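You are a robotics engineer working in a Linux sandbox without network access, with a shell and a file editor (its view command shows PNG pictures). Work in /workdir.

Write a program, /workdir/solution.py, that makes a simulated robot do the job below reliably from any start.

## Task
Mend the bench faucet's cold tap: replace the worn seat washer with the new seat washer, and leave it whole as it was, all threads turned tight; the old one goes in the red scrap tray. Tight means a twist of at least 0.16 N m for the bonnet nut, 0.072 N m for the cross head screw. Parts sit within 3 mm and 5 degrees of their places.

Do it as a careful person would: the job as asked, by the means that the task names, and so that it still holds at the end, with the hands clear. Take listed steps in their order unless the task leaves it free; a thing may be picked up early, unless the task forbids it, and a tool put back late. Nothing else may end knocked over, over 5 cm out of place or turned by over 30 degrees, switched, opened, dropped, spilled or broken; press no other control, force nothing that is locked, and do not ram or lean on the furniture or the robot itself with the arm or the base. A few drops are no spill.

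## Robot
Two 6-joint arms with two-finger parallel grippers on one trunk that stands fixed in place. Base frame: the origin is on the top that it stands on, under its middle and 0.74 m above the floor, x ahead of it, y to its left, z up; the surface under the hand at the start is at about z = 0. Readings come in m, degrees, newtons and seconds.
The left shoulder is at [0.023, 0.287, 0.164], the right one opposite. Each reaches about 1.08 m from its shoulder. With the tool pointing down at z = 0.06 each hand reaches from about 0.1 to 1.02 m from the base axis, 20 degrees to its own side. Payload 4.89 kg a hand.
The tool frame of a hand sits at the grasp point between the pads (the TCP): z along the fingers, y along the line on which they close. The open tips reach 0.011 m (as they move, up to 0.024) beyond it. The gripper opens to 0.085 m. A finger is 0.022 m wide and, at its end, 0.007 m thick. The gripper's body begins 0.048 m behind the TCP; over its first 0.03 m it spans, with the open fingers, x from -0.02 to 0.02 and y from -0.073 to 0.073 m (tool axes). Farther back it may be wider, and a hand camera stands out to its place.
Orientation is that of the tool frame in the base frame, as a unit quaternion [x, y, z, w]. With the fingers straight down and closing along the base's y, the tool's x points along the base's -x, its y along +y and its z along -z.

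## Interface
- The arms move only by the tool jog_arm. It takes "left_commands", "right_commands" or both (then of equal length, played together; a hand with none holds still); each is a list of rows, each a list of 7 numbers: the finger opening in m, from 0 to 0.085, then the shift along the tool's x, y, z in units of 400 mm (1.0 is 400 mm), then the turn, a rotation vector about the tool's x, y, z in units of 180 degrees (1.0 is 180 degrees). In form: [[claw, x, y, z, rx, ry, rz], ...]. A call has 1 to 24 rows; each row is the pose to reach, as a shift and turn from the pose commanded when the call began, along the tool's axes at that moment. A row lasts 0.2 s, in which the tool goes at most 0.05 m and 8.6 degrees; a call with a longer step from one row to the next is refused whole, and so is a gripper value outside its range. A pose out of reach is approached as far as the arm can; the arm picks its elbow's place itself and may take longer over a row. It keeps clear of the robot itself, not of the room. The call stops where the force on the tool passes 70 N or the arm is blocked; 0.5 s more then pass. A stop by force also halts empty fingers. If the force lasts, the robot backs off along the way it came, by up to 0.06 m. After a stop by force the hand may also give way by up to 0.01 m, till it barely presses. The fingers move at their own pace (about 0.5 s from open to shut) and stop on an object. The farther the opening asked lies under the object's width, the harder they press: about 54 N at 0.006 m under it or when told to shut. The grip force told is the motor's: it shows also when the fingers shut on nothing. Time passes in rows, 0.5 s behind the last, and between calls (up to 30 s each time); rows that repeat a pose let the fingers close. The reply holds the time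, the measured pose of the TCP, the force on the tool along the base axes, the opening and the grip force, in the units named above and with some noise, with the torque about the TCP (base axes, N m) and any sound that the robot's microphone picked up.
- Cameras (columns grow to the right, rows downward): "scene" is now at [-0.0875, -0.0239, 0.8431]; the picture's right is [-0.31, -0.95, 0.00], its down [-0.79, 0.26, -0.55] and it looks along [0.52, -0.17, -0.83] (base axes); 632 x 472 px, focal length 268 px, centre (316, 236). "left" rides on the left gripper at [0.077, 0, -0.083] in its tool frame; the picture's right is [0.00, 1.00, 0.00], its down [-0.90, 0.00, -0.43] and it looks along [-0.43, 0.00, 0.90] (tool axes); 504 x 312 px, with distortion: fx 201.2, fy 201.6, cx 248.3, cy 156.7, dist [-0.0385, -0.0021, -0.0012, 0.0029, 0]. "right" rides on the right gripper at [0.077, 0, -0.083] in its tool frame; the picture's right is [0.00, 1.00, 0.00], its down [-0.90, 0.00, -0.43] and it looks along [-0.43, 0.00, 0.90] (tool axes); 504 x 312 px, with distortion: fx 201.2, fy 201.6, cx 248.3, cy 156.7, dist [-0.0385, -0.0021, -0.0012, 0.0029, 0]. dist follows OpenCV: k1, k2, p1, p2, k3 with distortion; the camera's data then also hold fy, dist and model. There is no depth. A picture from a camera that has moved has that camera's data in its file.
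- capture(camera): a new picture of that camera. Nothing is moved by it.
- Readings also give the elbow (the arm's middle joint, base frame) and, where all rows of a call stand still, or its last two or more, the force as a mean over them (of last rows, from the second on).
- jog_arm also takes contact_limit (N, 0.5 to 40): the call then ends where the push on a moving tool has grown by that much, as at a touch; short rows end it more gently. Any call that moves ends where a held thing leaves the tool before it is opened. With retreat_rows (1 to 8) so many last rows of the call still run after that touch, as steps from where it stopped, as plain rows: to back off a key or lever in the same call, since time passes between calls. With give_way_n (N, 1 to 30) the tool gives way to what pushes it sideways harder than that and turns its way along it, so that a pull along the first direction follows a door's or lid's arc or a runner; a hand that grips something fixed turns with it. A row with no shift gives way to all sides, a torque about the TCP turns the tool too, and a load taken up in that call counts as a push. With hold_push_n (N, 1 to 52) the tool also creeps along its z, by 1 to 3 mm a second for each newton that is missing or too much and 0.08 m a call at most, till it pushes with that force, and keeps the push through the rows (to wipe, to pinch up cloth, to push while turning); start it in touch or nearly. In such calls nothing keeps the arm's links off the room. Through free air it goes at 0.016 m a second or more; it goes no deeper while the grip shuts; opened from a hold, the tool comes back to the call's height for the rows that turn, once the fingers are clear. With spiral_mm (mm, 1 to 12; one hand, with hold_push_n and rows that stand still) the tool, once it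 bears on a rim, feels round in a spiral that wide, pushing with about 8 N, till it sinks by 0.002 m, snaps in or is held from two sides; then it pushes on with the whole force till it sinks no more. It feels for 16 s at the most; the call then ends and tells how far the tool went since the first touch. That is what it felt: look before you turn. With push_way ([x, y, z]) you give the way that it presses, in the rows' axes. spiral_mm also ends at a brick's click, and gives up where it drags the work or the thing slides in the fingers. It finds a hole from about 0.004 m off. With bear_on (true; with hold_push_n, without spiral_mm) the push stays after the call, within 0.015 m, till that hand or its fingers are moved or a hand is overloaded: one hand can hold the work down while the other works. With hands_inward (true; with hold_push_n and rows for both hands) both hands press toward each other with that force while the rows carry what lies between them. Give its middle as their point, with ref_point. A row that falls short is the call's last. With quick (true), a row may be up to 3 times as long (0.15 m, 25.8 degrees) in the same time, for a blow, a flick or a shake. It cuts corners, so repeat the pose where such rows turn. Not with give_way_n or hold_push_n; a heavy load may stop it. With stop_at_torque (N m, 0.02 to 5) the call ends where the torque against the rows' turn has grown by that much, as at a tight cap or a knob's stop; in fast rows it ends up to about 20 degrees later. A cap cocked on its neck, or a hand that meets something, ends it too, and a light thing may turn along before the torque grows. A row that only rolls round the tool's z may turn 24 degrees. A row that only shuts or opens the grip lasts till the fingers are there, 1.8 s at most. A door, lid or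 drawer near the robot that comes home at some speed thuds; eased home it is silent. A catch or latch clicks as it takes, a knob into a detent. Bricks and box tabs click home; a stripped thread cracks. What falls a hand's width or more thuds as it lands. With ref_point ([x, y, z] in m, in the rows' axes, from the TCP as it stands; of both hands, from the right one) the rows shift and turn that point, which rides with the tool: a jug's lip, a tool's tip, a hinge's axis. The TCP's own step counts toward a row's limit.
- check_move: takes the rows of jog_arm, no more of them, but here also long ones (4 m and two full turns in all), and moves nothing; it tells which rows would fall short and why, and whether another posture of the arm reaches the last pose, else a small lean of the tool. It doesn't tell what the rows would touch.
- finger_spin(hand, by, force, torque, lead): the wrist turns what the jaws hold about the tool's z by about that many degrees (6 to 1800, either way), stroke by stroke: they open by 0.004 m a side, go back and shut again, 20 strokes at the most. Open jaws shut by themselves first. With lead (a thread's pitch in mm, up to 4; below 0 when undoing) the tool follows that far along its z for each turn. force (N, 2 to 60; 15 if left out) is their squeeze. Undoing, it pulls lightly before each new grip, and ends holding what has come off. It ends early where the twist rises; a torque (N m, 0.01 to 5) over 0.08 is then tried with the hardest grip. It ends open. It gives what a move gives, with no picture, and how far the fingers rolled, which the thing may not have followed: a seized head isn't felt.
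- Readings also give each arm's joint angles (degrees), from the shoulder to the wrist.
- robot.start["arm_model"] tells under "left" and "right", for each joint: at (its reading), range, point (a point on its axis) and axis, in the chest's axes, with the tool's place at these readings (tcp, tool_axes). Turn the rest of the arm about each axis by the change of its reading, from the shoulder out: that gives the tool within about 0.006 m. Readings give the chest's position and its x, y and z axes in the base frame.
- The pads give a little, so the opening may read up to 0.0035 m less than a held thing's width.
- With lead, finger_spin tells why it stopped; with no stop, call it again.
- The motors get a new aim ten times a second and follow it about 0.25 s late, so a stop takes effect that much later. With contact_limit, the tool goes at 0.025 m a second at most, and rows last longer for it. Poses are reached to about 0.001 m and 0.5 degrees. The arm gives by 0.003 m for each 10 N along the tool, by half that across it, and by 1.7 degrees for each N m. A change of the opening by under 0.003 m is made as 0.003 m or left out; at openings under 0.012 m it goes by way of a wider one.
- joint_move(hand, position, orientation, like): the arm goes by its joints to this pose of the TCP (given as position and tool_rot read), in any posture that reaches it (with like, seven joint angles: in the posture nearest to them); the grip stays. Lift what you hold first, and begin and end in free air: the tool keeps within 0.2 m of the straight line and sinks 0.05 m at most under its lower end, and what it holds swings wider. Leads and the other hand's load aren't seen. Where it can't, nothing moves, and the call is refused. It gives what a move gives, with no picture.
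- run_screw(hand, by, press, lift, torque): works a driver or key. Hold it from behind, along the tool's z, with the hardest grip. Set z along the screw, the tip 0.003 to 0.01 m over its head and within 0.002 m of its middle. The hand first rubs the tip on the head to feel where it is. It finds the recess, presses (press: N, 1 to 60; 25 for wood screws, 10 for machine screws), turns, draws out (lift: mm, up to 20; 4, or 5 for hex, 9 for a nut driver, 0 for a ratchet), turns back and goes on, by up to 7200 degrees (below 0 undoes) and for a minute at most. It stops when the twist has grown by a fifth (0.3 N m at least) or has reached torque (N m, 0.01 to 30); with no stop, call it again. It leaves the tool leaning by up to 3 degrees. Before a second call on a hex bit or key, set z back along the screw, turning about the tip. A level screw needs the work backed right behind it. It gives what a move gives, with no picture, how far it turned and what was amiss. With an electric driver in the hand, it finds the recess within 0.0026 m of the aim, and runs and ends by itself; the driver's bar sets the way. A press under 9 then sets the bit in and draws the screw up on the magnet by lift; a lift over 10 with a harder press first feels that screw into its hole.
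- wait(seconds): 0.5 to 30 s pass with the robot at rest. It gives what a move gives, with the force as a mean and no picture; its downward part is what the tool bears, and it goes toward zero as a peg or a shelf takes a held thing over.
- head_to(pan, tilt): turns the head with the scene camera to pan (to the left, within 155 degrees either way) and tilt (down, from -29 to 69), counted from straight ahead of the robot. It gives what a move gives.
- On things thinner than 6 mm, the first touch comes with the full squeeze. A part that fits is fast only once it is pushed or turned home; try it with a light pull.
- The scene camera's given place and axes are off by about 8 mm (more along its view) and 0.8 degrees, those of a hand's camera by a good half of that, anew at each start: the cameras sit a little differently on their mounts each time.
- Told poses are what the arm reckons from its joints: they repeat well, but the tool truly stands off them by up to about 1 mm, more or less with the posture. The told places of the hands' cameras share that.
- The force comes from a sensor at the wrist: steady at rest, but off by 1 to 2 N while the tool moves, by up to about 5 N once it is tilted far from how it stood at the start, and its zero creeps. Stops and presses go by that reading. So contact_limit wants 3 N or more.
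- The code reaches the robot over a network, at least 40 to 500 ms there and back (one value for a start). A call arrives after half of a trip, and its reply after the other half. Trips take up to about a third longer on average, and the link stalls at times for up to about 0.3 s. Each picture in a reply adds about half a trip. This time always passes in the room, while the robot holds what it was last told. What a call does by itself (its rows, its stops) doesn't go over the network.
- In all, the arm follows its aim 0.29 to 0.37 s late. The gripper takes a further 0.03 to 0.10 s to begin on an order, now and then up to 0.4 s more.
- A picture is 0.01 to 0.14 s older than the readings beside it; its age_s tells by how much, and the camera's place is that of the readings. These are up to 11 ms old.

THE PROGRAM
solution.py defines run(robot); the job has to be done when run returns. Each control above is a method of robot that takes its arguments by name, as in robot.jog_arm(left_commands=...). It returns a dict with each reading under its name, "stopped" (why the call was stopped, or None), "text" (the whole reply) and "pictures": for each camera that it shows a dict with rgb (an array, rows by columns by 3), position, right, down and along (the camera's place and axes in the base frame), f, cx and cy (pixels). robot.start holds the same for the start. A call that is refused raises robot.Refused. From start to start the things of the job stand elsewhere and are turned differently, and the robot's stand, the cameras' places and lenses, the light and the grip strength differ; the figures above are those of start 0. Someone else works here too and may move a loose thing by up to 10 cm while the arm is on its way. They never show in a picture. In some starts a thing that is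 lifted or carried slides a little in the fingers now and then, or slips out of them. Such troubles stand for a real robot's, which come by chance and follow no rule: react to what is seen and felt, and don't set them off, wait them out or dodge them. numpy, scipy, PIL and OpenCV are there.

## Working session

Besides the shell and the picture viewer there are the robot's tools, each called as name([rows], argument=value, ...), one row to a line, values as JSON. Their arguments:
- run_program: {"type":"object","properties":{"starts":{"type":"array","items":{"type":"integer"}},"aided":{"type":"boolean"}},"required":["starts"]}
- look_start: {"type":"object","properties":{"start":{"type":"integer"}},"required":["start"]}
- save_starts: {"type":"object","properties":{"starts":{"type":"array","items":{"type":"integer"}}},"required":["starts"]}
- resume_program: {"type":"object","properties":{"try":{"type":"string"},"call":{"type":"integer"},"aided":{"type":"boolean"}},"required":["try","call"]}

Start 0 reads:
time_s: 0.0
left_position: [0.5417, 0.1465, 0.3193]
left_tool_rot: [0.0, 1.0, 0.0, 0.0]
left_force: [0.3, 0.1, -0.2]
left_torque: [-0.01, 0.03, 0.0]
left_finger_gap: 0.0852
left_gripper_force: 0.1
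left_joint angles: [15.6, 6.2, 0.0, 87.5, 93.7, 90.0, 15.6]
left_elbow: [0.1019, 0.401, 0.587]
right_position: [0.5856, -0.2553, 0.3294]
right_tool_rot: [0.0, 1.0, 0.001, -0.001]
right_force: [0.0, 0.0, 0.0]
right_torque: [0.0, 0.0, 0.0]
right_finger_gap: 0.0852
right_gripper_force: 0.2
right_joint angles: [3.3, 5.8, 0.0, 86.5, 92.2, 89.9, 3.3]
right_elbow: [0.1019, -0.4109, 0.5871]
chest position: [0.0001, 0.0002, 0.164]
chest axes: [[1.0, 0.0, 0.0], [0.0, 1.0, 0.0], [0.0, 0.0, 1.0]]
head pan, tilt: [-18.3, 56.5]
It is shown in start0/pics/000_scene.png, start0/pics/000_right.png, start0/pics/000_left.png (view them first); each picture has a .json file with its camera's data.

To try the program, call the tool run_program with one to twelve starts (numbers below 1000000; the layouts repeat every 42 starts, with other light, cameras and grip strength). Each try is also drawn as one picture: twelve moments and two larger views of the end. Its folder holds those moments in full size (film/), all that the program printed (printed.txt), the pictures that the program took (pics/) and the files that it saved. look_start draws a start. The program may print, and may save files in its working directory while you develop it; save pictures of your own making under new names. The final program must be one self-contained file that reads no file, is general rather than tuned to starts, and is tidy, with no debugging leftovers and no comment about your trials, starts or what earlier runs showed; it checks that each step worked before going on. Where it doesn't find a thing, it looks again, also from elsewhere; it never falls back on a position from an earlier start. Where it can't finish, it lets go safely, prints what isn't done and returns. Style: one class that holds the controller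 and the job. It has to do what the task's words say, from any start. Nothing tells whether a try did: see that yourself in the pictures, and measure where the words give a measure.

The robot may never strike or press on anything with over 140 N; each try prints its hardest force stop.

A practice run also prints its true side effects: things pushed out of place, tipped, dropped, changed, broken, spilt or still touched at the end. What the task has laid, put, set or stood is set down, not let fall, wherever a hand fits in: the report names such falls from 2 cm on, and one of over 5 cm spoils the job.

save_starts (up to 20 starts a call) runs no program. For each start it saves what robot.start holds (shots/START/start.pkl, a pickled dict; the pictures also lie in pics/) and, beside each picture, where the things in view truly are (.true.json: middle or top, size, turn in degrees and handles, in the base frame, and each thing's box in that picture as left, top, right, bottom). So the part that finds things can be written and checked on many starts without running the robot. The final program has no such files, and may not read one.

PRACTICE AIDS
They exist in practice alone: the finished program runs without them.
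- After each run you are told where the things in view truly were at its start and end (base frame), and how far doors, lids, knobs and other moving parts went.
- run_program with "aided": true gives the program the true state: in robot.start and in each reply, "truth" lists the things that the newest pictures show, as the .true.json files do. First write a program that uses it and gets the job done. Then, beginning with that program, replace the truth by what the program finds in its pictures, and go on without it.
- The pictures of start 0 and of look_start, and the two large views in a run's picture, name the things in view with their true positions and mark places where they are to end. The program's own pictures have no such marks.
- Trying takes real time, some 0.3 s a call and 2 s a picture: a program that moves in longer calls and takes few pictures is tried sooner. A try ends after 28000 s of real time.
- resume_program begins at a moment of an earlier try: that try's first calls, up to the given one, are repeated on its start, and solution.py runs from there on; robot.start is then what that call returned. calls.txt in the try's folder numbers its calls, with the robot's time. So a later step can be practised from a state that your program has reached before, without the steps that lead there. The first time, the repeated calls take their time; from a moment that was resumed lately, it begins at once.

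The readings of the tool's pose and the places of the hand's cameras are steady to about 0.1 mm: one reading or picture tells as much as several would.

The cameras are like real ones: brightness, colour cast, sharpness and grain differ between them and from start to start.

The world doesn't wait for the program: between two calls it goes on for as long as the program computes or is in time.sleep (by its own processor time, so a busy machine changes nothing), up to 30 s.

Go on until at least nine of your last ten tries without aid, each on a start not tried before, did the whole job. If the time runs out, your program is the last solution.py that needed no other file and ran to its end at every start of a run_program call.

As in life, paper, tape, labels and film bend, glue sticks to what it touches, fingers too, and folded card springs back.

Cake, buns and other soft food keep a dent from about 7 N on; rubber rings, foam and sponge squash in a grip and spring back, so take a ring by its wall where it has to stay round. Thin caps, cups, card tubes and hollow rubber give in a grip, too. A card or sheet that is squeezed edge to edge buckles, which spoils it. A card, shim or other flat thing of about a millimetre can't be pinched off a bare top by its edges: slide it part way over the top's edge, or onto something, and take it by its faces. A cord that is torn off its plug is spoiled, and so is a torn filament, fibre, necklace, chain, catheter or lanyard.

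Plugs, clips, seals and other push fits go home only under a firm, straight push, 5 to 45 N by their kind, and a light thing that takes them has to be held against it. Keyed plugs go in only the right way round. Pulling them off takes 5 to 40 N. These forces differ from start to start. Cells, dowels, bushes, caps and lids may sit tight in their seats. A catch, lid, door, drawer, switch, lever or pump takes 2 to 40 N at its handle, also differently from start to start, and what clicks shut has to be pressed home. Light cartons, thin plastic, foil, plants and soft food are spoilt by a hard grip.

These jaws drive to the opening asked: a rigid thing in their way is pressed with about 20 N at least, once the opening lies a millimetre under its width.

```bash
cd /workdir; ls -laR . | head -50; cat start0/pics/*.json; nproc; free -g; python3 -V; pip list 2>/dev/null | head -50
```

```text
.:
total 16
drwxr-xr-x  4 agent agent 4096 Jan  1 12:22 .
drwxr-xr-x 22 root  root  4096 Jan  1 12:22 ..
drwxr-xr-x  2 agent agent 4096 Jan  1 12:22 pics
drwxr-xr-x  3 agent agent 4096 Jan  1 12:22 start0

./pics:
total 8
drwxr-xr-x 2 agent agent 4096 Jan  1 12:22 .
drwxr-xr-x 4 agent agent 4096 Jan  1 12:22 ..

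./start0:
total 12
drwxr-xr-x 3 agent agent 4096 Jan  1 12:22 .
drwxr-xr-x 4 agent agent 4096 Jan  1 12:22 ..
drwxr-xr-x 2 agent agent 4096 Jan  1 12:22 pics

./start0/pics:
total 856
drwxr-xr-x 2 agent agent   4096 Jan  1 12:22 .
drwxr-xr-x 3 agent agent   4096 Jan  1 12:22 ..
-rw-r--r-- 1 agent agent    274 Jan  1  1970 000_left.json
-rw-r--r-- 1 agent agent 201863 Jan  1  1970 000_left.png
-rw-r--r-- 1 agent agent    276 Jan  1  1970 000_right.json
-rw-r--r-- 1 agent agent 228947 Jan  1  1970 000_right.png
-rw-r--r-- 1 agent agent    200 Jan  1  1970 000_scene.json
-rw-r--r-- 1 agent agent 418230 Jan  1  1970 000_scene.png
{"position": [0.4657, 0.147, 0.4016], "right": [-0.0001, 1.0, -0.0009], "down": [0.903, 0.0004, 0.4297], "along": [0.4297, -0.0007, -0.903], "f": 201.2, "cx": 248.3, "cy": 156.7, "fy": 201.6, "dist": [-0.0385, -0.0021, -0.0012, 0.0029, 0], "model": "radial", "age_s": 0.046}{"position": [0.5089, -0.2562, 0.4124], "right": [0.0007, 1.0, 0.0013], "down": [0.9038, -0.0012, 0.4279], "along": [0.4279, 0.0009, -0.9038], "f": 201.2, "cx": 248.3, "cy": 156.7, "fy": 201.6, "dist": [-0.0385, -0.0021, -0.0012, 0.0029, 0], "model": "radial", "age_s": 0.046}{"position": [-0.0875, -0.0239, 0.8431], "right": [-0.314, -0.9494, 0.0], "down": [-0.7914, 0.2617, -0.5525], "along": [0.5245, -0.1735, -0.8335], "f": 268.2, "cx": 316.0, "cy": 236.0, "age_s": 0.026}2
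               total        used        free      shared  buff/cache   available
Mem:               3           0           3           0           0           3
Swap:              0           0           0
Python 3.13.15
```

View /workdir/start0/pics/000_scene.png

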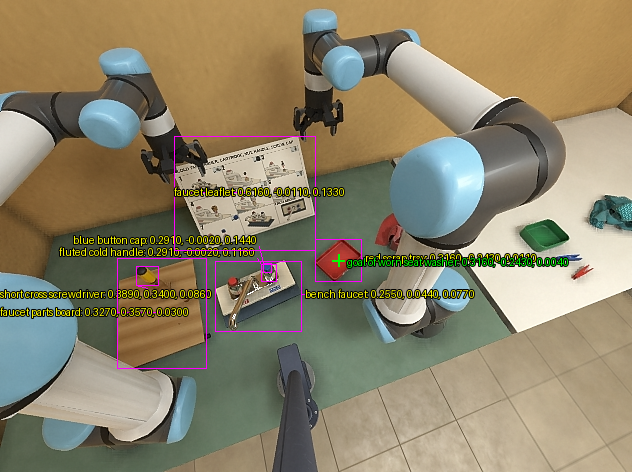

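View /workdir/start0/pics/000_right.png

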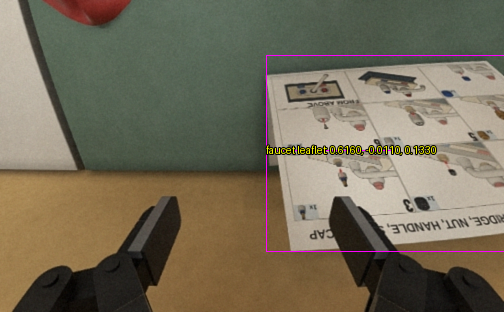

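View /workdir/start0/pics/000_left.png

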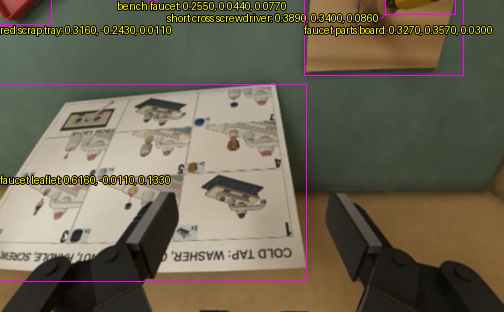

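save_starts(starts=[0,1,2,3,4,5,6,7,8,9,10,11,12,13,14,15,16,17,18,19])

```text
shots/0: start.pkl, pics/000_scene.true.json, pics/000_right.true.json, pics/000_left.true.json
shots/1: start.pkl, pics/000_scene.true.json, pics/000_right.true.json, pics/000_left.true.json
shots/2: start.pkl, pics/000_scene.true.json, pics/000_right.true.json, pics/000_left.true.json
shots/3: start.pkl, pics/000_scene.true.json, pics/000_right.true.json, pics/000_left.true.json
shots/4: start.pkl, pics/000_scene.true.json, pics/000_right.true.json, pics/000_left.true.json
shots/5: start.pkl, pics/000_scene.true.json, pics/000_right.true.json, pics/000_left.true.json
shots/6: start.pkl, pics/000_scene.true.json, pics/000_right.true.json, pics/000_left.true.json
shots/7: start.pkl, pics/000_scene.true.json, pics/000_right.true.json, pics/000_left.true.json
shots/8: start.pkl, pics/000_scene.true.json, pics/000_right.true.json, pics/000_left.true.json
shots/9: start.pkl, pics/000_scene.true.json, pics/000_right.true.json, pics/000_left.true.json
shots/10: start.pkl, pics/000_scene.true.json, pics/000_right.true.json, pics/000_left.true.json
shots/11: start.pkl, pics/000_scene.true.json, pics/000_right.true.json, pics/000_left.true.json
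shots/12: start.pkl, pics/000_scene.true.json, pics/000_right.true.json, pics/000_left.true.json
shots/13: start.pkl, pics/000_scene.true.json, pics/000_right.true.json, pics/000_left.true.json
shots/14: start.pkl, pics/000_scene.true.json, pics/000_right.true.json, pics/000_left.true.json
shots/15: start.pkl, pics/000_scene.true.json, pics/000_right.true.json, pics/000_left.true.json
shots/16: start.pkl, pics/000_scene.true.json, pics/000_right.true.json, pics/000_left.true.json
shots/17: start.pkl, pics/000_scene.true.json, pics/000_right.true.json, pics/000_left.true.json
shots/18: start.pkl, pics/000_scene.true.json, pics/000_right.true.json, pics/000_left.true.json
shots/19: start.pkl, pics/000_scene.true.json, pics/000_right.true.json, pics/000_left.true.json
```

```bash
cd /workdir; ls -R shots | head -30; python3 -c "
import numpy, scipy, cv2, PIL
print(numpy.__version__, scipy.__version__, cv2.__version__, PIL.__version__)"; python3 -m pip list 2>/dev/null; which gcc g++ cc
```

```text
shots:
0
1
10
11
12
13
14
15
16
17
18
19
2
3
4
5
6
7
8
9

shots/0:
pics
start.pkl

shots/0/pics:
000_left.json
000_left.png
000_left.true.json
2.3.5 1.16.1 4.12.0 12.3.0which: no gcc in (/usr/local/sbin:/usr/local/bin:/usr/sbin:/usr/bin:/sbin:/bin)
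which: no g++ in (/usr/local/sbin:/usr/local/bin:/usr/sbin:/usr/bin:/sbin:/bin)
which: no cc in (/usr/local/sbin:/usr/local/bin:/usr/sbin:/usr/bin:/sbin:/bin)
```

```bash
cd /workdir; cat shots/0/pics/000_scene.true.json; echo; python3 -c "
import pickle
d=pickle.load(open('shots/0/start.pkl','rb'))
for k,v in d.items():
    if k=='pictures':
        for c,p in v.items(): print(c,{a:(b if a!='rgb' else b.shape) for a,b in p.items()})
    else: print(k,':',v)
"
```

```text
{"time_s": 0.0, "things": [{"name": "bench faucet", "centre": [0.255, 0.044, 0.077], "size": [0.25, 0.188, 0.155], "yaw": -82.0, "tilt": 0, "foot_top_z": [0.0, 0.155], "box": [215, 261, 301, 331]}, {"name": "fluted cold handle", "centre": [0.291, -0.002, 0.116], "size": [0.04, 0.04, 0.048], "yaw": -82.0, "tilt": 0, "foot_top_z": [0.092, 0.14], "box": [261, 264, 276, 281]}, {"name": "blue button cap", "centre": [0.291, -0.002, 0.144], "size": [0.022, 0.022, 0.014], "yaw": -82.0, "tilt": 0, "foot_top_z": [0.137, 0.15], "box": [263, 263, 271, 272]}, {"name": "scrap", "top": [0.316, -0.243, 0.004], "size": [0.134, 0.094], "yaw": -65.0}, {"name": "faucet leaflet", "centre": [0.616, -0.011, 0.133], "size": [0.42, 0.193, 0.265], "yaw": -86.0, "tilt": 0, "foot_top_z": [0.0, 0.265], "box": [174, 136, 315, 250]}, {"name": "short cross screwdriver", "centre": [0.389, 0.34, 0.086], "size": [0.03, 0.027, 0.137], "yaw": -87.0, "tilt": 1, "foot_top_z": [0.017, 0.154], "box": [136, 266, 158, 285]}, {"name": "red scrap tray", "centre": [0.316, -0.243, 0.011], "size": [0.14, 0.1, 0.022], "yaw": -65.0, "tilt": 0, "foot_top_z": [0.0, 0.022], "box": [315, 239, 361, 281]}, {"name": "faucet parts board", "centre": [0.327, 0.357, 0.03], "size": [0.24, 0.3, 0.059], "yaw": -87.0, "tilt": 0, "foot_top_z": [0.0, 0.059], "box": [117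, 258, 206, 368]}]}
stopped : None
text : time_s: 0.0
left_position: [0.5417, 0.1465, 0.3193]
left_tool_rot: [0.0, 1.0, 0.0, 0.0]
left_force: [0.3, 0.1, -0.2]
left_torque: [-0.01, 0.03, 0.0]
left_finger_gap: 0.0852
left_gripper_force: 0.1
left_joint angles: [15.6, 6.2, 0.0, 87.5, 93.7, 90.0, 15.6]
left_elbow: [0.1019, 0.401, 0.587]
right_position: [0.5856, -0.2553, 0.3294]
right_tool_rot: [0.0, 1.0, 0.001, -0.001]
right_force: [0.0, 0.0, 0.0]
right_torque: [0.0, 0.0, 0.0]
right_finger_gap: 0.0852
right_gripper_force: 0.2
right_joint angles: [3.3, 5.8, 0.0, 86.5, 92.2, 89.9, 3.3]
right_elbow: [0.1019, -0.4109, 0.5871]
chest position: [0.0001, 0.0002, 0.164]
chest axes: [[1.0, 0.0, 0.0], [0.0, 1.0, 0.0], [0.0, 0.0, 1.0]]
head pan, tilt: [-18.3, 56.5]
time_s : 0.0
left_position : [0.5417, 0.1465, 0.3193]
left_tool_rot : [0.0, 1.0, 0.0, 0.0]
left_force : [0.3, 0.1, -0.2]
left_torque : [-0.01, 0.03, 0.0]
left_finger_gap : 0.0852
left_gripper_force : 0.1
left_joint angles : [15.6, 6.2, 0.0, 87.5, 93.7, 90.0, 15.6]
left_elbow : [0.1019, 0.401, 0.587]
right_position : [0.5856, -0.2553, 0.3294]
right_tool_rot : [0.0, 1.0, 0.001, -0.001]
right_force : [0.0, 0.0, 0.0]
right_torque : [0.0, 0.0, 0.0]
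right_finger_gap : 0.0852
right_gripper_force : 0.2
right_joint angles : [3.3, 5.8, 0.0, 86.5, 92.2, 89.9, 3.3]
right_elbow : [0.1019, -0.4109, 0.5871]
chest position : [0.0001, 0.0002, 0.164]
chest axes : [[1.0, 0.0, 0.0], [0.0, 1.0, 0.0], [0.0, 0.0, 1.0]]
head pan, tilt : [-18.3, 56.5]
scene {'position': array([-0.0875, -0.0239,  0.8431]), 'right': array([-0.314 , -0.9494,  0.    ]), 'down': array([-0.7914,  0.2617, -0.5525]), 'along': array([ 0.5245, -0.1735, -0.8335]), 'f': 268.2, 'cx': 316.0, 'cy': 236.0, 'age_s': 0.026, 'rgb': (472, 632, 3)}
right {'position': array([ 0.5089, -0.2562,  0.4124]), 'right': array([7.0e-04, 1.0e+00, 1.3e-03]), 'down': array([ 0.9038, -0.0012,  0.4279]), 'along': array([ 4.279e-01,  9.000e-04, -9.038e-01]), 'f': 201.2, 'cx': 248.3, 'cy': 156.7, 'fy': 201.6, 'dist': array([-0.0385, -0.0021, -0.0012,  0.0029,  0.    ]), 'model': 'radial', 'age_s': 0.046, 'rgb': (312, 504, 3)}
left {'position': array([0.4657, 0.147 , 0.4016]), 'right': array([-1.e-04,  1.e+00, -9.e-04]), 'down': array([9.030e-01, 4.000e-04, 4.297e-01]), 'along': array([ 4.297e-01, -7.000e-04, -9.030e-01]), 'f': 201.2, 'cx': 248.3, 'cy': 156.7, 'fy': 201.6, 'dist': array([-0.0385, -0.0021, -0.0012,  0.0029,  0.    ]), 'model': 'radial', 'age_s': 0.046, 'rgb': (312, 504, 3)}
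arm_model : {'left': {'at': [15.58, 6.21, 0.01, 87.49, 93.72, 89.96, 15.59], 'range': [[-170.0, 170.0], [-95.0, 112.0], [0.0, 0.0], [2.0, 164.0], [-66.0, 273.0], [-170.0, 170.0], [-175.0, 175.0]], 'point': [[0.06, 0.42, 0.0], [0.0229, 0.2871, 0.0], [0.0229, 0.2871, 0.0], [0.1024, 0.4009, 0.4225], [0.4792, 0.2959, 0.3972], [0.4451, 0.1735, 0.3972], [0.5415, 0.1466, 0.2972]], 'axis': [[0.0, 0.0, -1.0], [0.2685, 0.9633, 0.0], [0.0, 0.0, 0.0], [0.2685, 0.9633, 0.0], [-0.2685, -0.9633, 0.0], [0.9633, -0.2685, 0.0002], [0.0, 0.0007, 1.0]], 'slides': [False, False, False, False, False, False, False], 'tcp': [0.5415, 0.1465, 0.1552], 'tool_axes': [[-1.0, -0.0002, 0.0], [-0.0002, 1.0, -0.0007], [0.0, -0.0007, -1.0]]}, 'right': {'at': [3.27, 5.78, 0.0, 86.45, 92.15, 89.9, 3.31], 'range': [[-170.0, 170.0], [-95.0, 112.0], [0.0, 0.0], [2.0, 164.0], [-66.0, 273.0], [-170.0, 170.0], [-175.0, 175.0]], 'point': [[0.06, -0.42, 0.0], [0.0521, -0.2822, 0.0], [0.0521, -0.2822, 0.0], [0.1024, -0.4106, 0.4229], [0.4934, -0.3883, 0.4076], [0.4862, -0.2615, 0.4076], [0.5859, -0.2556, 0.3074]], 'axis': [[0.0, 0.0, 1.0], [-0.057, 0.9984, 0.0], [0.0, 0.0, 0.0], [-0.057, 0.9984, 0.0], [0.057, -0.9984, 0.0], [-0.9984, -0.057, 0.0014], [-0.0015, 0.0017, -1.0]], 'slides': [False, False, False, False, False, False, False], 'tcp': [0.5857, -0.2554, 0.1654], 'tool_axes': [[-1.0, 0.0007, 0.0015], [0.0007, 1.0, 0.0017], [-0.0015, 0.0017, -1.0]]}}
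```

```bash
cd /workdir; python3 -c "
import json,pickle
for s in range(20):
    t=json.load(open(f'shots/{s}/pics/000_scene.true.json'))
    d=pickle.load(open(f'shots/{s}/start.pkl','rb'))
    print(s,d['left_position'],d['right_position'],d['head pan, tilt'],d['chest position'], d['pictures']['scene']['position'])
    for o in (t if isinstance(t,list) else t['things']):
        print('   ',{k:v for k,v in o.items() if k!='box'})
" | head -150
```

```text
0 [0.5417, 0.1465, 0.3193] [0.5856, -0.2553, 0.3294] [-18.3, 56.5] [0.0001, 0.0002, 0.164] [-0.0875 -0.0239  0.8431]
    {'name': 'bench faucet', 'centre': [0.255, 0.044, 0.077], 'size': [0.25, 0.188, 0.155], 'yaw': -82.0, 'tilt': 0, 'foot_top_z': [0.0, 0.155]}
    {'name': 'fluted cold handle', 'centre': [0.291, -0.002, 0.116], 'size': [0.04, 0.04, 0.048], 'yaw': -82.0, 'tilt': 0, 'foot_top_z': [0.092, 0.14]}
    {'name': 'blue button cap', 'centre': [0.291, -0.002, 0.144], 'size': [0.022, 0.022, 0.014], 'yaw': -82.0, 'tilt': 0, 'foot_top_z': [0.137, 0.15]}
    {'name': 'scrap', 'top': [0.316, -0.243, 0.004], 'size': [0.134, 0.094], 'yaw': -65.0}
    {'name': 'faucet leaflet', 'centre': [0.616, -0.011, 0.133], 'size': [0.42, 0.193, 0.265], 'yaw': -86.0, 'tilt': 0, 'foot_top_z': [0.0, 0.265]}
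    {'name': 'short cross screwdriver', 'centre': [0.389, 0.34, 0.086], 'size': [0.03, 0.027, 0.137], 'yaw': -87.0, 'tilt': 1, 'foot_top_z': [0.017, 0.154]}
    {'name': 'red scrap tray', 'centre': [0.316, -0.243, 0.011], 'size': [0.14, 0.1, 0.022], 'yaw': -65.0, 'tilt': 0, 'foot_top_z': [0.0, 0.022]}
    {'name': 'faucet parts board', 'centre': [0.327, 0.357, 0.03], 'size': [0.24, 0.3, 0.059], 'yaw': -87.0, 'tilt': 0, 'foot_top_z': [0.0, 0.059]}
1 [0.5608, 0.0012, 0.3571] [0.5135, -0.5096, 0.3591] [-9.1, 59.0] [-0.0001, -0.0, 0.1638] [-0.0878 -0.0116  0.8397]
    {'name': 'bench faucet', 'centre': [0.37, -0.067, 0.077], 'size': [0.25, 0.188, 0.155], 'yaw': -77.0, 'tilt': 0, 'foot_top_z': [0.0, 0.155]}
    {'name': 'fluted cold handle', 'centre': [0.409, -0.11, 0.116], 'size': [0.04, 0.04, 0.048], 'yaw': -77.0, 'tilt': 0, 'foot_top_z': [0.092, 0.14]}
    {'name': 'blue button cap', 'centre': [0.409, -0.11, 0.144], 'size': [0.022, 0.022, 0.014], 'yaw': -77.0, 'tilt': 0, 'foot_top_z': [0.137, 0.15]}
    {'name': 'scrap', 'top': [0.302, -0.315, 0.004], 'size': [0.134, 0.094], 'yaw': -117.0}
    {'name': 'faucet leaflet', 'centre': [0.617, -0.075, 0.133], 'size': [0.42, 0.193, 0.265], 'yaw': -90.0, 'tilt': 0, 'foot_top_z': [0.0, 0.265]}
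    {'name': 'short cross screwdriver', 'centre': [0.4, 0.221, 0.086], 'size': [0.03, 0.027, 0.137], 'yaw': -86.0, 'tilt': 1, 'foot_top_z': [0.017, 0.154]}
    {'name': 'red shop towel', 'centre': [0.323, -0.624, 0.018], 'corners': [[0.224, -0.644, 0.01], [0.362, -0.772, 0.003], [0.449, -0.627, 0.002], [0.341, -0.497, 0.001]], 'top_z': 0.06, 'own_corners': [[0.279, -0.615, 0.001], [0.243, -0.682, 0.015], [0.362, -0.772, 0.003], [0.341, -0.497, 0.001]], 'lies_open': 0.33}
2 [0.5609, -0.0126, 0.3243] [0.4754, -0.5693, 0.3403] [-16.8, 62.6] [-0.0, -0.0, 0.1641] [-0.0945 -0.0198  0.8353]
    {'name': 'bench faucet', 'centre': [0.28, -0.101, 0.077], 'size': [0.25, 0.188, 0.155], 'yaw': -89.0, 'tilt': 0, 'foot_top_z': [0.0, 0.155]}
    {'name': 'fluted cold handle', 'centre': [0.31, -0.152, 0.116], 'size': [0.04, 0.04, 0.048], 'yaw': -89.0, 'tilt': 0, 'foot_top_z': [0.092, 0.14]}
    {'name': 'blue button cap', 'centre': [0.31, -0.152, 0.144], 'size': [0.022, 0.022, 0.014], 'yaw': -89.0, 'tilt': 0, 'foot_top_z': [0.137, 0.15]}
    {'name': 'scrap', 'top': [0.329, -0.403, 0.004], 'size': [0.134, 0.094], 'yaw': -112.0}
    {'name': 'faucet leaflet', 'centre': [0.621, -0.181, 0.133], 'size': [0.42, 0.193, 0.265], 'yaw': -88.0, 'tilt': 0, 'foot_top_z': [0.0, 0.265]}
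    {'name': 'short cross screwdriver', 'centre': [0.352, 0.21, 0.086], 'size': [0.03, 0.027, 0.137], 'yaw': -99.0, 'tilt': 1, 'foot_top_z': [0.017, 0.154]}
    {'name': 'red shop towel', 'centre': [0.323, -0.674, 0.018], 'corners': [[0.224, -0.694, 0.01], [0.362, -0.822, 0.003], [0.449, -0.677, 0.002], [0.341, -0.547, 0.001]], 'top_z': 0.06, 'own_corners': [[0.279, -0.665, 0.001], [0.243, -0.732, 0.015], [0.362, -0.822, 0.003], [0.341, -0.547, 0.001]], 'lies_open': 0.33}
    {'name': 'red scrap tray', 'centre': [0.329, -0.403, 0.011], 'size': [0.14, 0.1, 0.022], 'yaw': -112.0, 'tilt': 0, 'foot_top_z': [0.0, 0.022]}
3 [0.4711, -0.0599, 0.4193] [0.4852, -0.541, 0.4044] [-33.8, 67.4] [0.0, -0.0, 0.164] [-0.1088 -0.0343  0.8297]
    {'name': 'bench faucet', 'centre': [0.232, -0.174, 0.077], 'size': [0.25, 0.188, 0.155], 'yaw': -128.0, 'tilt': 0, 'foot_top_z': [0.0, 0.155]}
    {'name': 'fluted cold handle', 'centre': [0.224, -0.231, 0.116], 'size': [0.04, 0.04, 0.048], 'yaw': -128.0, 'tilt': 0, 'foot_top_z': [0.092, 0.14]}
    {'name': 'blue button cap', 'centre': [0.224, -0.231, 0.144], 'size': [0.022, 0.022, 0.014], 'yaw': -128.0, 'tilt': 0, 'foot_top_z': [0.137, 0.15]}
    {'name': 'faucet leaflet', 'centre': [0.525, -0.143, 0.133], 'size': [0.42, 0.193, 0.265], 'yaw': -90.0, 'tilt': 0, 'foot_top_z': [0.0, 0.265]}
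    {'name': 'short cross screwdriver', 'centre': [0.32, 0.138, 0.086], 'size': [0.03, 0.027, 0.137], 'yaw': -89.0, 'tilt': 1, 'foot_top_z': [0.017, 0.154]}
4 [0.4604, 0.1157, 0.4254] [0.4831, -0.2836, 0.4038] [-5.3, 63.2] [-0.0002, -0.0001, 0.1639] [-0.0927 -0.0062  0.8346]
    {'name': 'bench faucet', 'centre': [0.301, 0.018, 0.077], 'size': [0.25, 0.188, 0.155], 'yaw': -114.0, 'tilt': 0, 'foot_top_z': [0.0, 0.155]}
    {'name': 'new seat washer', 'centre': [0.24, 0.387, 0.015], 'size': [0.014, 0.014, 0.011], 'yaw': 81.0, 'tilt': 0, 'foot_top_z': [0.009, 0.02]}
    {'name': 'fluted cold handle', 'centre': [0.308, -0.04, 0.116], 'size': [0.04, 0.04, 0.048], 'yaw': -114.0, 'tilt': 0, 'foot_top_z': [0.092, 0.14]}
    {'name': 'blue button cap', 'centre': [0.308, -0.04, 0.144], 'size': [0.022, 0.022, 0.014], 'yaw': -114.0, 'tilt': 0, 'foot_top_z': [0.137, 0.15]}
    {'name': 'scrap', 'top': [0.31, -0.283, 0.004], 'size': [0.134, 0.094], 'yaw': -103.0}
    {'name': 'faucet leaflet', 'centre': [0.616, 0.075, 0.133], 'size': [0.42, 0.193, 0.265], 'yaw': -90.0, 'tilt': 0, 'foot_top_z': [0.0, 0.265]}
    {'name': 'short cross screwdriver', 'centre': [0.376, 0.357, 0.086], 'size': [0.03, 0.027, 0.137], 'yaw': -80.0, 'tilt': 1, 'foot_top_z': [0.017, 0.154]}
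    {'name': 'red scrap tray', 'centre': [0.31, -0.283, 0.011], 'size': [0.14, 0.1, 0.022], 'yaw': -103.0, 'tilt': 0, 'foot_top_z': [0.0, 0.022]}
5 [0.533, 0.1741, 0.3525] [0.5282, -0.1892, 0.4035] [4.4, 62.5] [0.0003, 0.0001, 0.1639] [-0.0916  0.0052  0.8354]
    {'name': 'bench faucet', 'centre': [0.306, 0.067, 0.077], 'size': [0.25, 0.188, 0.155], 'yaw': -137.0, 'tilt': 0, 'foot_top_z': [0.0, 0.155]}
    {'name': 'fluted cold handle', 'centre': [0.289, 0.011, 0.116], 'size': [0.04, 0.04, 0.048], 'yaw': -137.0, 'tilt': 0, 'foot_top_z': [0.092, 0.14]}
    {'name': 'blue button cap', 'centre': [0.289, 0.011, 0.144], 'size': [0.022, 0.022, 0.014], 'yaw': -137.0, 'tilt': 0, 'foot_top_z': [0.137, 0.15]}
    {'name': 'scrap', 'top': [0.34, -0.205, 0.004], 'size': [0.134, 0.094], 'yaw': -120.0}
    {'name': 'short cross screwdriver', 'centre': [0.445, 0.379, 0.086], 'size': [0.03, 0.027, 0.137], 'yaw': -98.0, 'tilt': 1, 'foot_top_z': [0.017, 0.154]}
    {'name': 'faucet leaflet', 'centre': [0.614, -0.009, 0.133], 'size': [0.42, 0.193, 0.265], 'yaw': -92.0, 'tilt': 0, 'foot_top_z': [0.0, 0.265]}
    {'name': 'faucet parts board', 'centre': [0.387, 0.407, 0.03], 'size': [0.24, 0.3, 0.059], 'yaw': -98.0, 'tilt': 0, 'foot_top_z': [0.0, 0.059]}
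    {'name': 'red scrap tray', 'centre': [0.34, -0.205, 0.011], 'size': [0.14, 0.1, 0.022], 'yaw': -120.0, 'tilt': 0, 'foot_top_z': [0.0, 0.022]}
6 [0.5536, 0.4565, 0.3926] [0.5528, -0.0891, 0.3548] [8.2, 65.2] [0.0001, -0.0001, 0.1641] [-0.0958  0.0093  0.8323]
    {'name': 'bench faucet', 'centre': [0.266, 0.115, 0.077], 'size': [0.25, 0.188, 0.155], 'yaw': -56.0, 'tilt': 0, 'foot_top_z': [0.0, 0.155]}
    {'name': 'fluted cold handle', 'centre': [0.319, 0.089, 0.116], 'size': [0.04, 0.04, 0.048], 'yaw': -56.0, 'tilt': 0, 'foot_top_z': [0.092, 0.14]}
    {'name': 'blue button cap', 'centre': [0.319, 0.089, 0.144], 'size': [0.022, 0.022, 0.014], 'yaw': -56.0, 'tilt': 0, 'foot_top_z': [0.137, 0.15]}
    {'name': 'scrap', 'top': [0.318, -0.134, 0.004], 'size': [0.134, 0.094], 'yaw': -96.0}
    {'name': 'short cross screwdriver', 'centre': [0.423, 0.468, 0.086], 'size': [0.03, 0.027, 0.137], 'yaw': -90.0, 'tilt': 1, 'foot_top_z': [0.017, 0.154]}
    {'name': 'faucet leaflet', 'centre': [0.624, 0.096, 0.133], 'size': [0.42, 0.193, 0.265], 'yaw': -90.0, 'tilt': 0, 'foot_top_z': [0.0, 0.265]}
    {'name': 'red scrap tray', 'centre': [0.318, -0.134, 0.011], 'size': [0.14, 0.1, 0.022], 'yaw': -96.0, 'tilt': 0, 'foot_top_z': [0.0, 0.022]}
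    {'name': 'faucet parts board', 'centre': [0.362, 0.487, 0.03], 'size': [0.24, 0.3, 0.059], 'yaw': -90.0, 'tilt': 0, 'foot_top_z': [0.0, 0.059]}
7 [0.3841, -0.0544, 0.3801] [0.3928, -0.5245, 0.3289] [-16.0, 62.4] [0.0002, -0.0, 0.1641] [-0.0939 -0.0189  0.8356]
    {'name': 'bench faucet', 'centre': [0.289, -0.122, 0.077], 'size': [0.25, 0.188, 0.155], 'yaw': -63.0, 'tilt': 0, 'foot_top_z': [0.0, 0.155]}
    {'name': 'new seat washer', 'centre': [0.218, 0.09, 0.015], 'size': [0.014, 0.014, 0.011], 'yaw': 100.0, 'tilt': 0, 'foot_top_z': [0.009, 0.02]}
    {'name': 'fluted cold handle', 'centre': [0.338, -0.154, 0.116], 'size': [0.04, 0.04, 0.048], 'yaw': -63.0, 'tilt': 0, 'foot_top_z': [0.092, 0.14]}
    {'name': 'blue button cap', 'centre': [0.338, -0.154, 0.144], 'size': [0.022, 0.022, 0.014], 'yaw': -63.0, 'tilt': 0, 'foot_top_z': [0.137, 0.15]}
    {'name': 'scrap', 'top': [0.339, -0.388, 0.004], 'size': [0.134, 0.094], 'yaw': -73.0}
    {'name': 'red shop towel', 'centre': [0.323, -0.674, 0.018], 'corners': [[0.224, -0.694, 0.01], [0.362, -0.822, 0.003], [0.449, -0.677, 0.002], [0.341, -0.547, 0.001]], 'top_z': 0.06, 'own_corners': [[0.279, -0.665, 0.001], [0.243, -0.732, 0.015], [0.362, -0.822, 0.003], [0.341, -0.547, 0.001]], 'lies_open': 0.33}
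    {'name': 'red scrap tray', 'centre': [0.339, -0.388, 0.011], 'size': [0.14, 0.1, 0.022], 'yaw': -73.0, 'tilt': 0, 'foot_top_z': [0.0, 0.022]}
    {'name': 'faucet leaflet', 'centre': [0.61, -0.012, 0.133], 'size': [0.42, 0.193, 0.265], 'yaw': -85.0, 'tilt': 0, 'foot_top_z': [0.0, 0.265]}
    {'name': 'short cross screwdriver', 'centre': [0.358, 0.215, 0.086], 'size': [0.03, 0.027, 0.137], 'yaw': -81.0, 'tilt': 1, 'foot_top_z': [0.017, 0.154]}
8 [0.4641, 0.0995, 0.4137] [0.4614, -0.3921, 0.3641] [-19.6, 62.8] [0.0001, -0.0, 0.1642] [-0.0959 -0.023   0.835 ]
    {'name': 'bench faucet', 'centre': [0.376, -0.038, 0.077], 'size': [0.25, 0.188, 0.155], 'yaw': -76.0, 'tilt': 0, 'foot_top_z': [0.0, 0.155]}
    {'name': 'fluted cold handle', 'centre': [0.416, -0.08, 0.116], 'size': [0.04, 0.04, 0.048], 'yaw': -76.0, 'tilt': 0, 'foot_top_z': [0.092, 0.14]}
    {'name': 'blue button cap', 'centre': [0.416, -0.08, 0.144], 'size': [0.022, 0.022, 0.014], 'yaw': -76.0, 'tilt': 0, 'foot_top_z': [0.137, 0.15]}
    {'name': 'scrap', 'top': [0.338, -0.338, 0.004], 'size': [0.134, 0.094], 'yaw': -113.0}
    {'name': 'short cross screwdriver', 'centre': [0.376, 0.261, 0.086], 'size': [0.03, 0.027, 0.137], 'yaw': -94.0, 'tilt': 1, 'foot_top_z': [0.017, 0.154]}
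    {'name': 'red scrap tray', 'centre': [0.338, -0.338, 0.011], 'size': [0.14, 0.1, 0.022], 'yaw': -113.0, 'tilt': 0, 'foot_top_z': [0.0, 0.022]}
    {'name': 'faucet leaflet', 'centre': [0.625, -0.075, 0.133], 'size': [0.42, 0.193, 0.265], 'yaw': -90.0, 'tilt': 0, 'foot_top_z': [0.0, 0.265]}
    {'name': 'red shop towel', 'centre': [0.323, -0.624, 0.018], 'corners': [[0.224, -0.644, 0.01], [0.362, -0.772, 0.003], [0.449, -0.627, 0.002], [0.341, -0.497, 0.001]], 'top_z': 0.06, 'own_corners': [[0.279, -0.615, 0.001], [0.243, -0.682, 0.015], [0.362, -0.772, 0.003], [0.341, -0.497, 0.001]], 'lies_open': 0.33}
9 [0.3868, -0.0344, 0.3744] [0.5128, -0.6025, 0.4219] [-28.1, 67.2] [-0.0, 0.0001, 0.1642] [-0.1054 -0.0292  0.83  ]
    {'name': 'bench faucet', 'centre': [0.189, -0.094, 0.077], 'size': [0.25, 0.188, 0.155], 'yaw': -103.0, 'tilt': 0, 'foot_top_z': [0.0, 0.155]}
    {'name': 'new seat washer', 'centre': [0.171, 0.141, 0.015], 'size': [0.014, 0.014, 0.011], 'yaw': 90.0, 'tilt': 0, 'foot_top_z': [0.009, 0.02]}
    {'name': 'fluted cold handle', 'centre': [0.206, -0.15, 0.116], 'size': [0.04, 0.04, 0.048], 'yaw': -103.0, 'tilt': 0, 'foot_top_z': [0.092, 0.14]}
    {'name': 'blue button cap', 'centre': [0.206, -0.15, 0.144], 'size': [0.022, 0.022, 0.014], 'yaw': -103.0, 'tilt': 0, 'foot_top_z': [0.137, 0.15]}
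    {'name': 'scrap', 'top': [0.259, -0.427, 0.004], 'size': [0.134, 0.094], 'yaw': -53.0}
    {'name': 'faucet leaflet', 'centre': [0.548, 0.014, 0.133], 'size': [0.42, 0.193, 0.265], 'yaw': -90.0, 'tilt': 0, 'foot_top_z': [0.0, 0.265]}
    {'name': 'short cross screwdriver', 'centre': [0.315, 0.206, 0.086], 'size': [0.03, 0.027, 0.137], 'yaw': -97.0, 'tilt': 1, 'foot_top_z': [0.017, 0.154]}
10 [0.5391, 0.4728, 0.343] [0.3885, 0.0044, 0.3823] [7.9, 65.4] [-0.0001, 0.0, 0.1639] [-0.096   0.0088  0.8321]
    {'name': 'bench faucet', 'centre': [0.238, 0.141, 0.077], 'size': [0.25, 0.188, 0.155], 'yaw': -54.0, 'tilt': 0, 'foot_top_z': [0.0, 0.155]}
    {'name': 'new seat washer', 'centre': [0.205, 0.394, 0.015], 'size': [0.014, 0.014, 0.011], 'yaw': 97.0, 'tilt': 0, 'foot_top_z': [0.009, 0.02]}
    {'name': 'fluted cold handle', 'centre': [0.291, 0.117, 0.116], 'size': [0.04, 0.04, 0.048], 'yaw': -54.0, 'tilt': 0, 'foot_top_z': [0.092, 0.14]}
    {'name': 'blue button cap', 'centre': [0.291, 0.117, 0.144], 'size': [0.022, 0.022, 0.014], 'yaw': -54.0, 'tilt': 0, 'foot_top_z': [0.137, 0.15]}
    {'name': 'scrap', 'top': [0.306, -0.132, 0.004], 'size': [0.134, 0.094], 'yaw': -63.0}
    {'name': 'short cross screwdriver', 'centre': [0.368, 0.48, 0.086], 'size': [0.03, 0.027, 0.137], 'yaw': -74.0, 'tilt': 1, 'foot_top_z': [0.017, 0.154]}
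    {'name': 'faucet leaflet', 'centre': [0.623, 0.133, 0.133], 'size': [0.42, 0.193, 0.265], 'yaw': -88.0, 'tilt': 0, 'foot_top_z': [0.0, 0.265]}
    {'name': 'faucet parts board', 'centre': [0.304, 0.482, 0.03], 'size': [0.24, 0.3, 0.059], 'yaw': -74.0, 'tilt': 0, 'foot_top_z': [0.0, 0.059]}
    {'name': 'red scrap tray', 'centre': [0.306, -0.132, 0.011], 'size': [0.14, 0.1, 0.022], 'yaw': -63.0, 'tilt': 0, 'foot_top_z': [0.0, 0.022]}
11 [0.4719, -0.0455, 0.4101] [0.4046, -0.5712, 0.3506] [-44.5, 63.8] [-0.0, -0.0, 0.1639] [-0.1124 -0.0468  0.8339]
    {'name': 'bench faucet', 'centre': [0.205, -0.166, 0.077], 'size': [0.25, 0.188, 0.155], 'yaw': -78.0, 'tilt': 0, 'foot_top_z': [0.0, 0.155]}
    {'name': 'fluted cold handle', 'centre': [0.244, -0.21, 0.116], 'size': [0.04, 0.04, 0.048], 'yaw': -78.0, 'tilt': 0, 'foot_top_z': [0.092, 0.14]}
    {'name': 'blue button cap', 'centre': [0.244, -0.21, 0.144], 'size': [0.022, 0.022, 0.014], 'yaw': -78.0, 'tilt': 0, 'foot_top_z': [0.137, 0.15]}
    {'name': 'scrap', 'top': [0.244, -0.456, 0.004], 'size': [0.134, 0.094], 'yaw': -108.0}
    {'name': 'faucet leaflet', 'centre': [0.515, -0.215, 0.133], 'size': [0.42, 0.193, 0.265], 'yaw': -90.0, 'tilt': 0, 'foot_top_z': [0.0, 0.265]}
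    {'name': 'short cross screwdriver', 'centre': [0.324, 0.135, 0.086], 'size': [0.03, 0.027, 0.137], 'yaw': -90.0, 'tilt': 1, 'foot_top_z': [0.017, 0.154]}
    {'name': 'red scrap tray', 'centre': [0.244, -0.456, 0.011], 'size': [0.14, 0.1, 0.022], 'yaw': -108.0, 'tilt': 0, 'foot_top_z': [0.0, 0.022]}
    {'name': 'red shop towel', 'centre': [0.223, -0.724, 0.018], 'corners': [[0.124, -0.744, 0.01], [0.262, -0.872, 0.003], [0.349, -0.727, 0.002], [0.241, -0.597, 0.001]], 'top_z': 0.06, 'own_corners': [[0.179, -0.715, 0.001], [0.144, -0.782, 0.015], [0.262, -0.872, 0.003], [0.241, -0.597, 0.001]], 'lies_open': 0.33}
12 [0.5245, 0.1985, 0.3648] [0.5369, -0.1621, 0.3639] [-0.3, 64.8] [0.0, -0.0, 0.164] [-9.460e-02 -4.000e-04  8.327e-01]
    {'name': 'bench faucet', 'centre': [0.26, 0.065, 0.077], 'size': [0.25, 0.188, 0.155], 'yaw': -61.0, 'tilt': 0, 'foot_top_z': [0.0, 0.155]}
    {'name': 'fluted cold handle', 'centre': [0.31, 0.034, 0.116], 'size': [0.04, 0.04, 0.048], 'yaw': -61.0, 'tilt': 0, 'foot_top_z': [0.092, 0.14]}
    {'name': 'blue button cap', 'centre': [0.31, 0.034, 0.144], 'size': [0.022, 0.022, 0.014], 'yaw': -61.0, 'tilt': 0, 'foot_top_z': [0.137, 0.15]}
    {'name': 'scrap', 'top': [0.298, -0.24, 0.004], 'size': [0.134, 0.094], 'yaw': -69.0}
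    {'name': 'short cross screwdriver', 'centre': [0.396, 0.371, 0.086], 'size': [0.03, 0.027, 0.137], 'yaw': -85.0, 'tilt': 1, 'foot_top_z': [0.017, 0.154]}
    {'name': 'faucet leaflet', 'centre': [0.623, 0.051, 0.133], 'size': [0.42, 0.193, 0.265], 'yaw': -91.0, 'tilt': 0, 'foot_top_z': [0.0, 0.265]}
    {'name': 'red scrap tray', 'centre': [0.298, -0.24, 0.011], 'size': [0.14, 0.1, 0.022], 'yaw': -69.0, 'tilt': 0, 'foot_top_z': [0.0, 0.022]}
    {'name': 'faucet parts board', 'centre': [0.333, 0.385, 0.03], 'size': [0.24, 0.3, 0.059], 'yaw': -85.0, 'tilt': 0, 'foot_top_z': [0.0, 0.059]}
13 [0.5581, -0.0562, 0.3395] [0.5444, -0.5939, 0.3683] [-24.8, 63.2] [-0.0, -0.0, 0.164] [-0.0986 -0.0284  0.8346]
    {'name': 'bench faucet', 'centre': [0.272, -0.155, 0.077], 'size': [0.25, 0.188, 0.155], 'yaw': -109.0, 'tilt': 0, 'foot_top_z': [0.0, 0.155]}
    {'name': 'fluted cold handle', 'centre': [0.282, -0.212, 0.116], 'size': [0.04, 0.04, 0.048], 'yaw': -109.0, 'tilt': 0, 'foot_top_z': [0.092, 0.14]}
    {'name': 'blue button cap', 'centre': [0.282, -0.212, 0.144], 'size': [0.022, 0.022, 0.014], 'yaw': -109.0, 'tilt': 0, 'foot_top_z': [0.137, 0.15]}
    {'name': 'faucet leaflet', 'centre': [0.629, -0.217, 0.133], 'size': [0.42, 0.193, 0.265], 'yaw': -89.0, 'tilt': 0, 'foot_top_z': [0.0, 0.265]}
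    {'name': 'short cross screwdriver', 'centre': [0.409, 0.19, 0.086], 'size': [0.03, 0.027, 0.137], 'yaw': -86.0, 'tilt': 1, 'foot_top_z': [0.017, 0.154]}
    {'name': 'red shop towel', 'centre': [0.323, -0.724, 0.018], 'corners': [[0.224, -0.744, 0.01], [0.362, -0.872, 0.003], [0.449, -0.727, 0.002], [0.341, -0.597, 0.001]], 'top_z': 0.06, 'own_corners': [[0.279, -0.715, 0.001], [0.244, -0.782, 0.015], [0.362, -0.872, 0.003], [0.341, -0.597, 0.001]], 'lies_open': 0.33}
14 [0.5455, 0.1302, 0.3555] [0.5026, -0.3407, 0.3871] [0.2, 59.7] [0.0, 0.0, 0.1639] [-8.770e-02  1.000e-04  8.389e-01]
    {'name': 'bench faucet', 'centre': [0.348, -0.039, 0.077], 'size': [0.25, 0.188, 0.155], 'yaw': -70.0, 'tilt': 0, 'foot_top_z': [0.0, 0.155]}
    {'name': 'fluted cold handle', 'centre': [0.393, -0.077, 0.116], 'size': [0.04, 0.04, 0.048], 'yaw': -70.0, 'tilt': 0, 'foot_top_z': [0.092, 0.14]}
    {'name': 'blue button cap', 'centre': [0.393, -0.077, 0.144], 'size': [0.022, 0.022, 0.014], 'yaw': -70.0, 'tilt': 0, 'foot_top_z': [0.137, 0.15]}
    {'name': 'scrap', 'top': [0.298, -0.352, 0.004], 'size': [0.134, 0.094], 'yaw': -124.0}
    {'name': 'short cross screwdriver', 'centre': [0.369, 0.241, 0.086], 'size': [0.03, 0.027, 0.137], 'yaw': -96.0, 'tilt': 1, 'foot_top_z': [0.017, 0.154]}
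    {'name': 'faucet leaflet', 'centre': [0.621, -0.025, 0.133], 'size': [0.42, 0.193, 0.265], 'yaw': -90.0, 'tilt': 0, 'foot_top_z': [0.0, 0.265]}
    {'name': 'red scrap tray', 'centre': [0.298, -0.352, 0.011], 'size': [0.14, 0.1, 0.022], 'yaw': -124.0, 'tilt': 0, 'foot_top_z': [0.0, 0.022]}
    {'name': 'faucet parts board', 'centre': [0.31, 0.267, 0.03], 'size': [0.24, 0.3, 0.059], 'yaw': -96.0, 'tilt': 0, 'foot_top_z': [0.0, 0.059]}
15 [0.4698, 0.0667, 0.3907] [0.4996, -0.488, 0.3234] [0.4, 67.9] [0.0002, 0.0001, 0.1641] [-9.910e-02  4.000e-04  8.293e-01]
    {'name': 'bench faucet', 'centre': [0.2, -0.015, 0.077], 'size': [0.25, 0.188, 0.155], 'yaw': -83.0, 'tilt': 0, 'foot_top_z': [0.0, 0.155]}
    {'name': 'fluted cold handle', 'centre': [0.235, -0.062, 0.116], 'size': [0.04, 0.04, 0.048], 'yaw': -83.0, 'tilt': 0, 'foot_top_z': [0.092, 0.14]}
    {'name': 'blue button cap', 'centre': [0.235, -0.062, 0.144], 'size': [0.022, 0.022, 0.014], 'yaw': -83.0, 'tilt': 0, 'foot_top_z': [0.137, 0.15]}
    {'name': 'scrap', 'top': [0.245, -0.288, 0.004], 'size': [0.134, 0.094], 'yaw': -114.0}
    {'name': 'faucet leaflet', 'centre': [0.581, -0.002, 0.133], 'size': [0.42, 0.193, 0.265], 'yaw': -90.0, 'tilt': 0, 'foot_top_z': [0.0, 0.265]}
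    {'name': 'short cross screwdriver', 'centre': [0.361, 0.291, 0.086], 'size': [0.03, 0.027, 0.137], 'yaw': -90.0, 'tilt': 1, 'foot_top_z': [0.017, 0.154]}
    {'name': 'red shop towel', 'centre': [0.273, -0.574, 0.018], 'corners': [[0.174, -0.594, 0.01], [0.312, -0.722, 0.003], [0.399, -0.577, 0.002], [0.291, -0.447, 0.001]], 'top_z': 0.06, 'own_corners': [[0.229, -0.565, 0.001], [0.193, -0.632, 0.015], [0.312, -0.722, 0.003], [0.291, -0.447, 0.001]], 'lies_open': 0.33}
16 [0.4745, -0.0096, 0.3852] [0.5287, -0.611, 0.4175] [-38.1, 59.2] [-0.0001, -0.0001, 0.164] [-0.1026 -0.045   0.8395]
    {'name': 'bench faucet', 'centre': [0.341, -0.088, 0.077], 'size': [0.25, 0.188, 0.155], 'yaw': -96.0, 'tilt': 0, 'foot_top_z': [0.0, 0.155]}
    {'name': 'fluted cold handle', 'centre': [0.364, -0.142, 0.116], 'size': [0.04, 0.04, 0.048], 'yaw': -96.0, 'tilt': 0, 'foot_top_z': [0.092, 0.14]}
    {'name': 'blue button cap', 'centre': [0.364, -0.142, 0.144], 'size': [0.022, 0.022, 0.014], 'yaw': -96.0, 'tilt': 0, 'foot_top_z': [0.137, 0.15]}
    {'name': 'scrap', 'top': [0.287, -0.431, 0.004], 'size': [0.134, 0.094], 'yaw': -102.0}
    {'name': 'faucet leaflet', 'centre': [0.571, -0.166, 0.133], 'size': [0.42, 0.193, 0.265], 'yaw': -90.0, 'tilt': 0, 'foot_top_z': [0.0, 0.265]}
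    {'name': 'short cross screwdriver', 'centre': [0.365, 0.199, 0.086], 'size': [0.03, 0.027, 0.137], 'yaw': -84.0, 'tilt': 1, 'foot_top_z': [0.017, 0.154]}
17 [0.4639, 0.101, 0.393] [0.5016, -0.3654, 0.4063] [2.8, 59.8] [-0.0001, -0.0, 0.1639] [-0.088   0.0036  0.8387]
    {'name': 'bench faucet', 'centre': [0.384, 0.001, 0.077], 'size': [0.25, 0.188, 0.155], 'yaw': -89.0, 'tilt': 0, 'foot_top_z': [0.0, 0.155]}
    {'name': 'new seat washer', 'centre': [0.211, 0.312, 0.015], 'size': [0.014, 0.014, 0.011], 'yaw': 93.0, 'tilt': 0, 'foot_top_z': [0.009, 0.02]}
    {'name': 'fluted cold handle', 'centre': [0.414, -0.05, 0.116], 'size': [0.04, 0.04, 0.048], 'yaw': -89.0, 'tilt': 0, 'foot_top_z': [0.092, 0.14]}
    {'name': 'blue button cap', 'centre': [0.414, -0.05, 0.144], 'size': [0.022, 0.022, 0.014], 'yaw': -89.0, 'tilt': 0, 'foot_top_z': [0.137, 0.15]}Exception ignored on flushing sys.stdout:
BrokenPipeError: [Errno 32] Broken pipe
```

```bash
cd /workdir; mkdir -p v; cat > mont.py <<'EOF'
import sys, cv2, numpy as np
def mont(files, out, cols=2, scale=1.0):
    ims=[cv2.imread(f) if isinstance(f,str) else f for f in files]
    ims=[cv2.resize(i,None,fx=scale,fy=scale,interpolation=cv2.INTER_CUBIC if scale>1 else cv2.INTER_AREA) if scale!=1 else i for i in ims]
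    h=max(i.shape[0] for i in ims); w=max(i.shape[1] for i in ims)
    rows=(len(ims)+cols-1)//cols
    M=np.zeros((rows*h,cols*w,3),np.uint8)
    for k,i in enumerate(ims):
        r,c=divmod(k,cols); M[r*h:r*h+i.shape[0],c*w:c*w+i.shape[1]]=i
    cv2.imwrite(out,M)
if __name__=='__main__':
    mont(sys.argv[4:],sys.argv[1],int(sys.argv[2]),float(sys.argv[3]))
EOF
python3 mont.py v/m.png 3 1 shots/{1,2,3,4,5,6,7,9,10}/pics/000_scene.png
```

```text
(no output)
```

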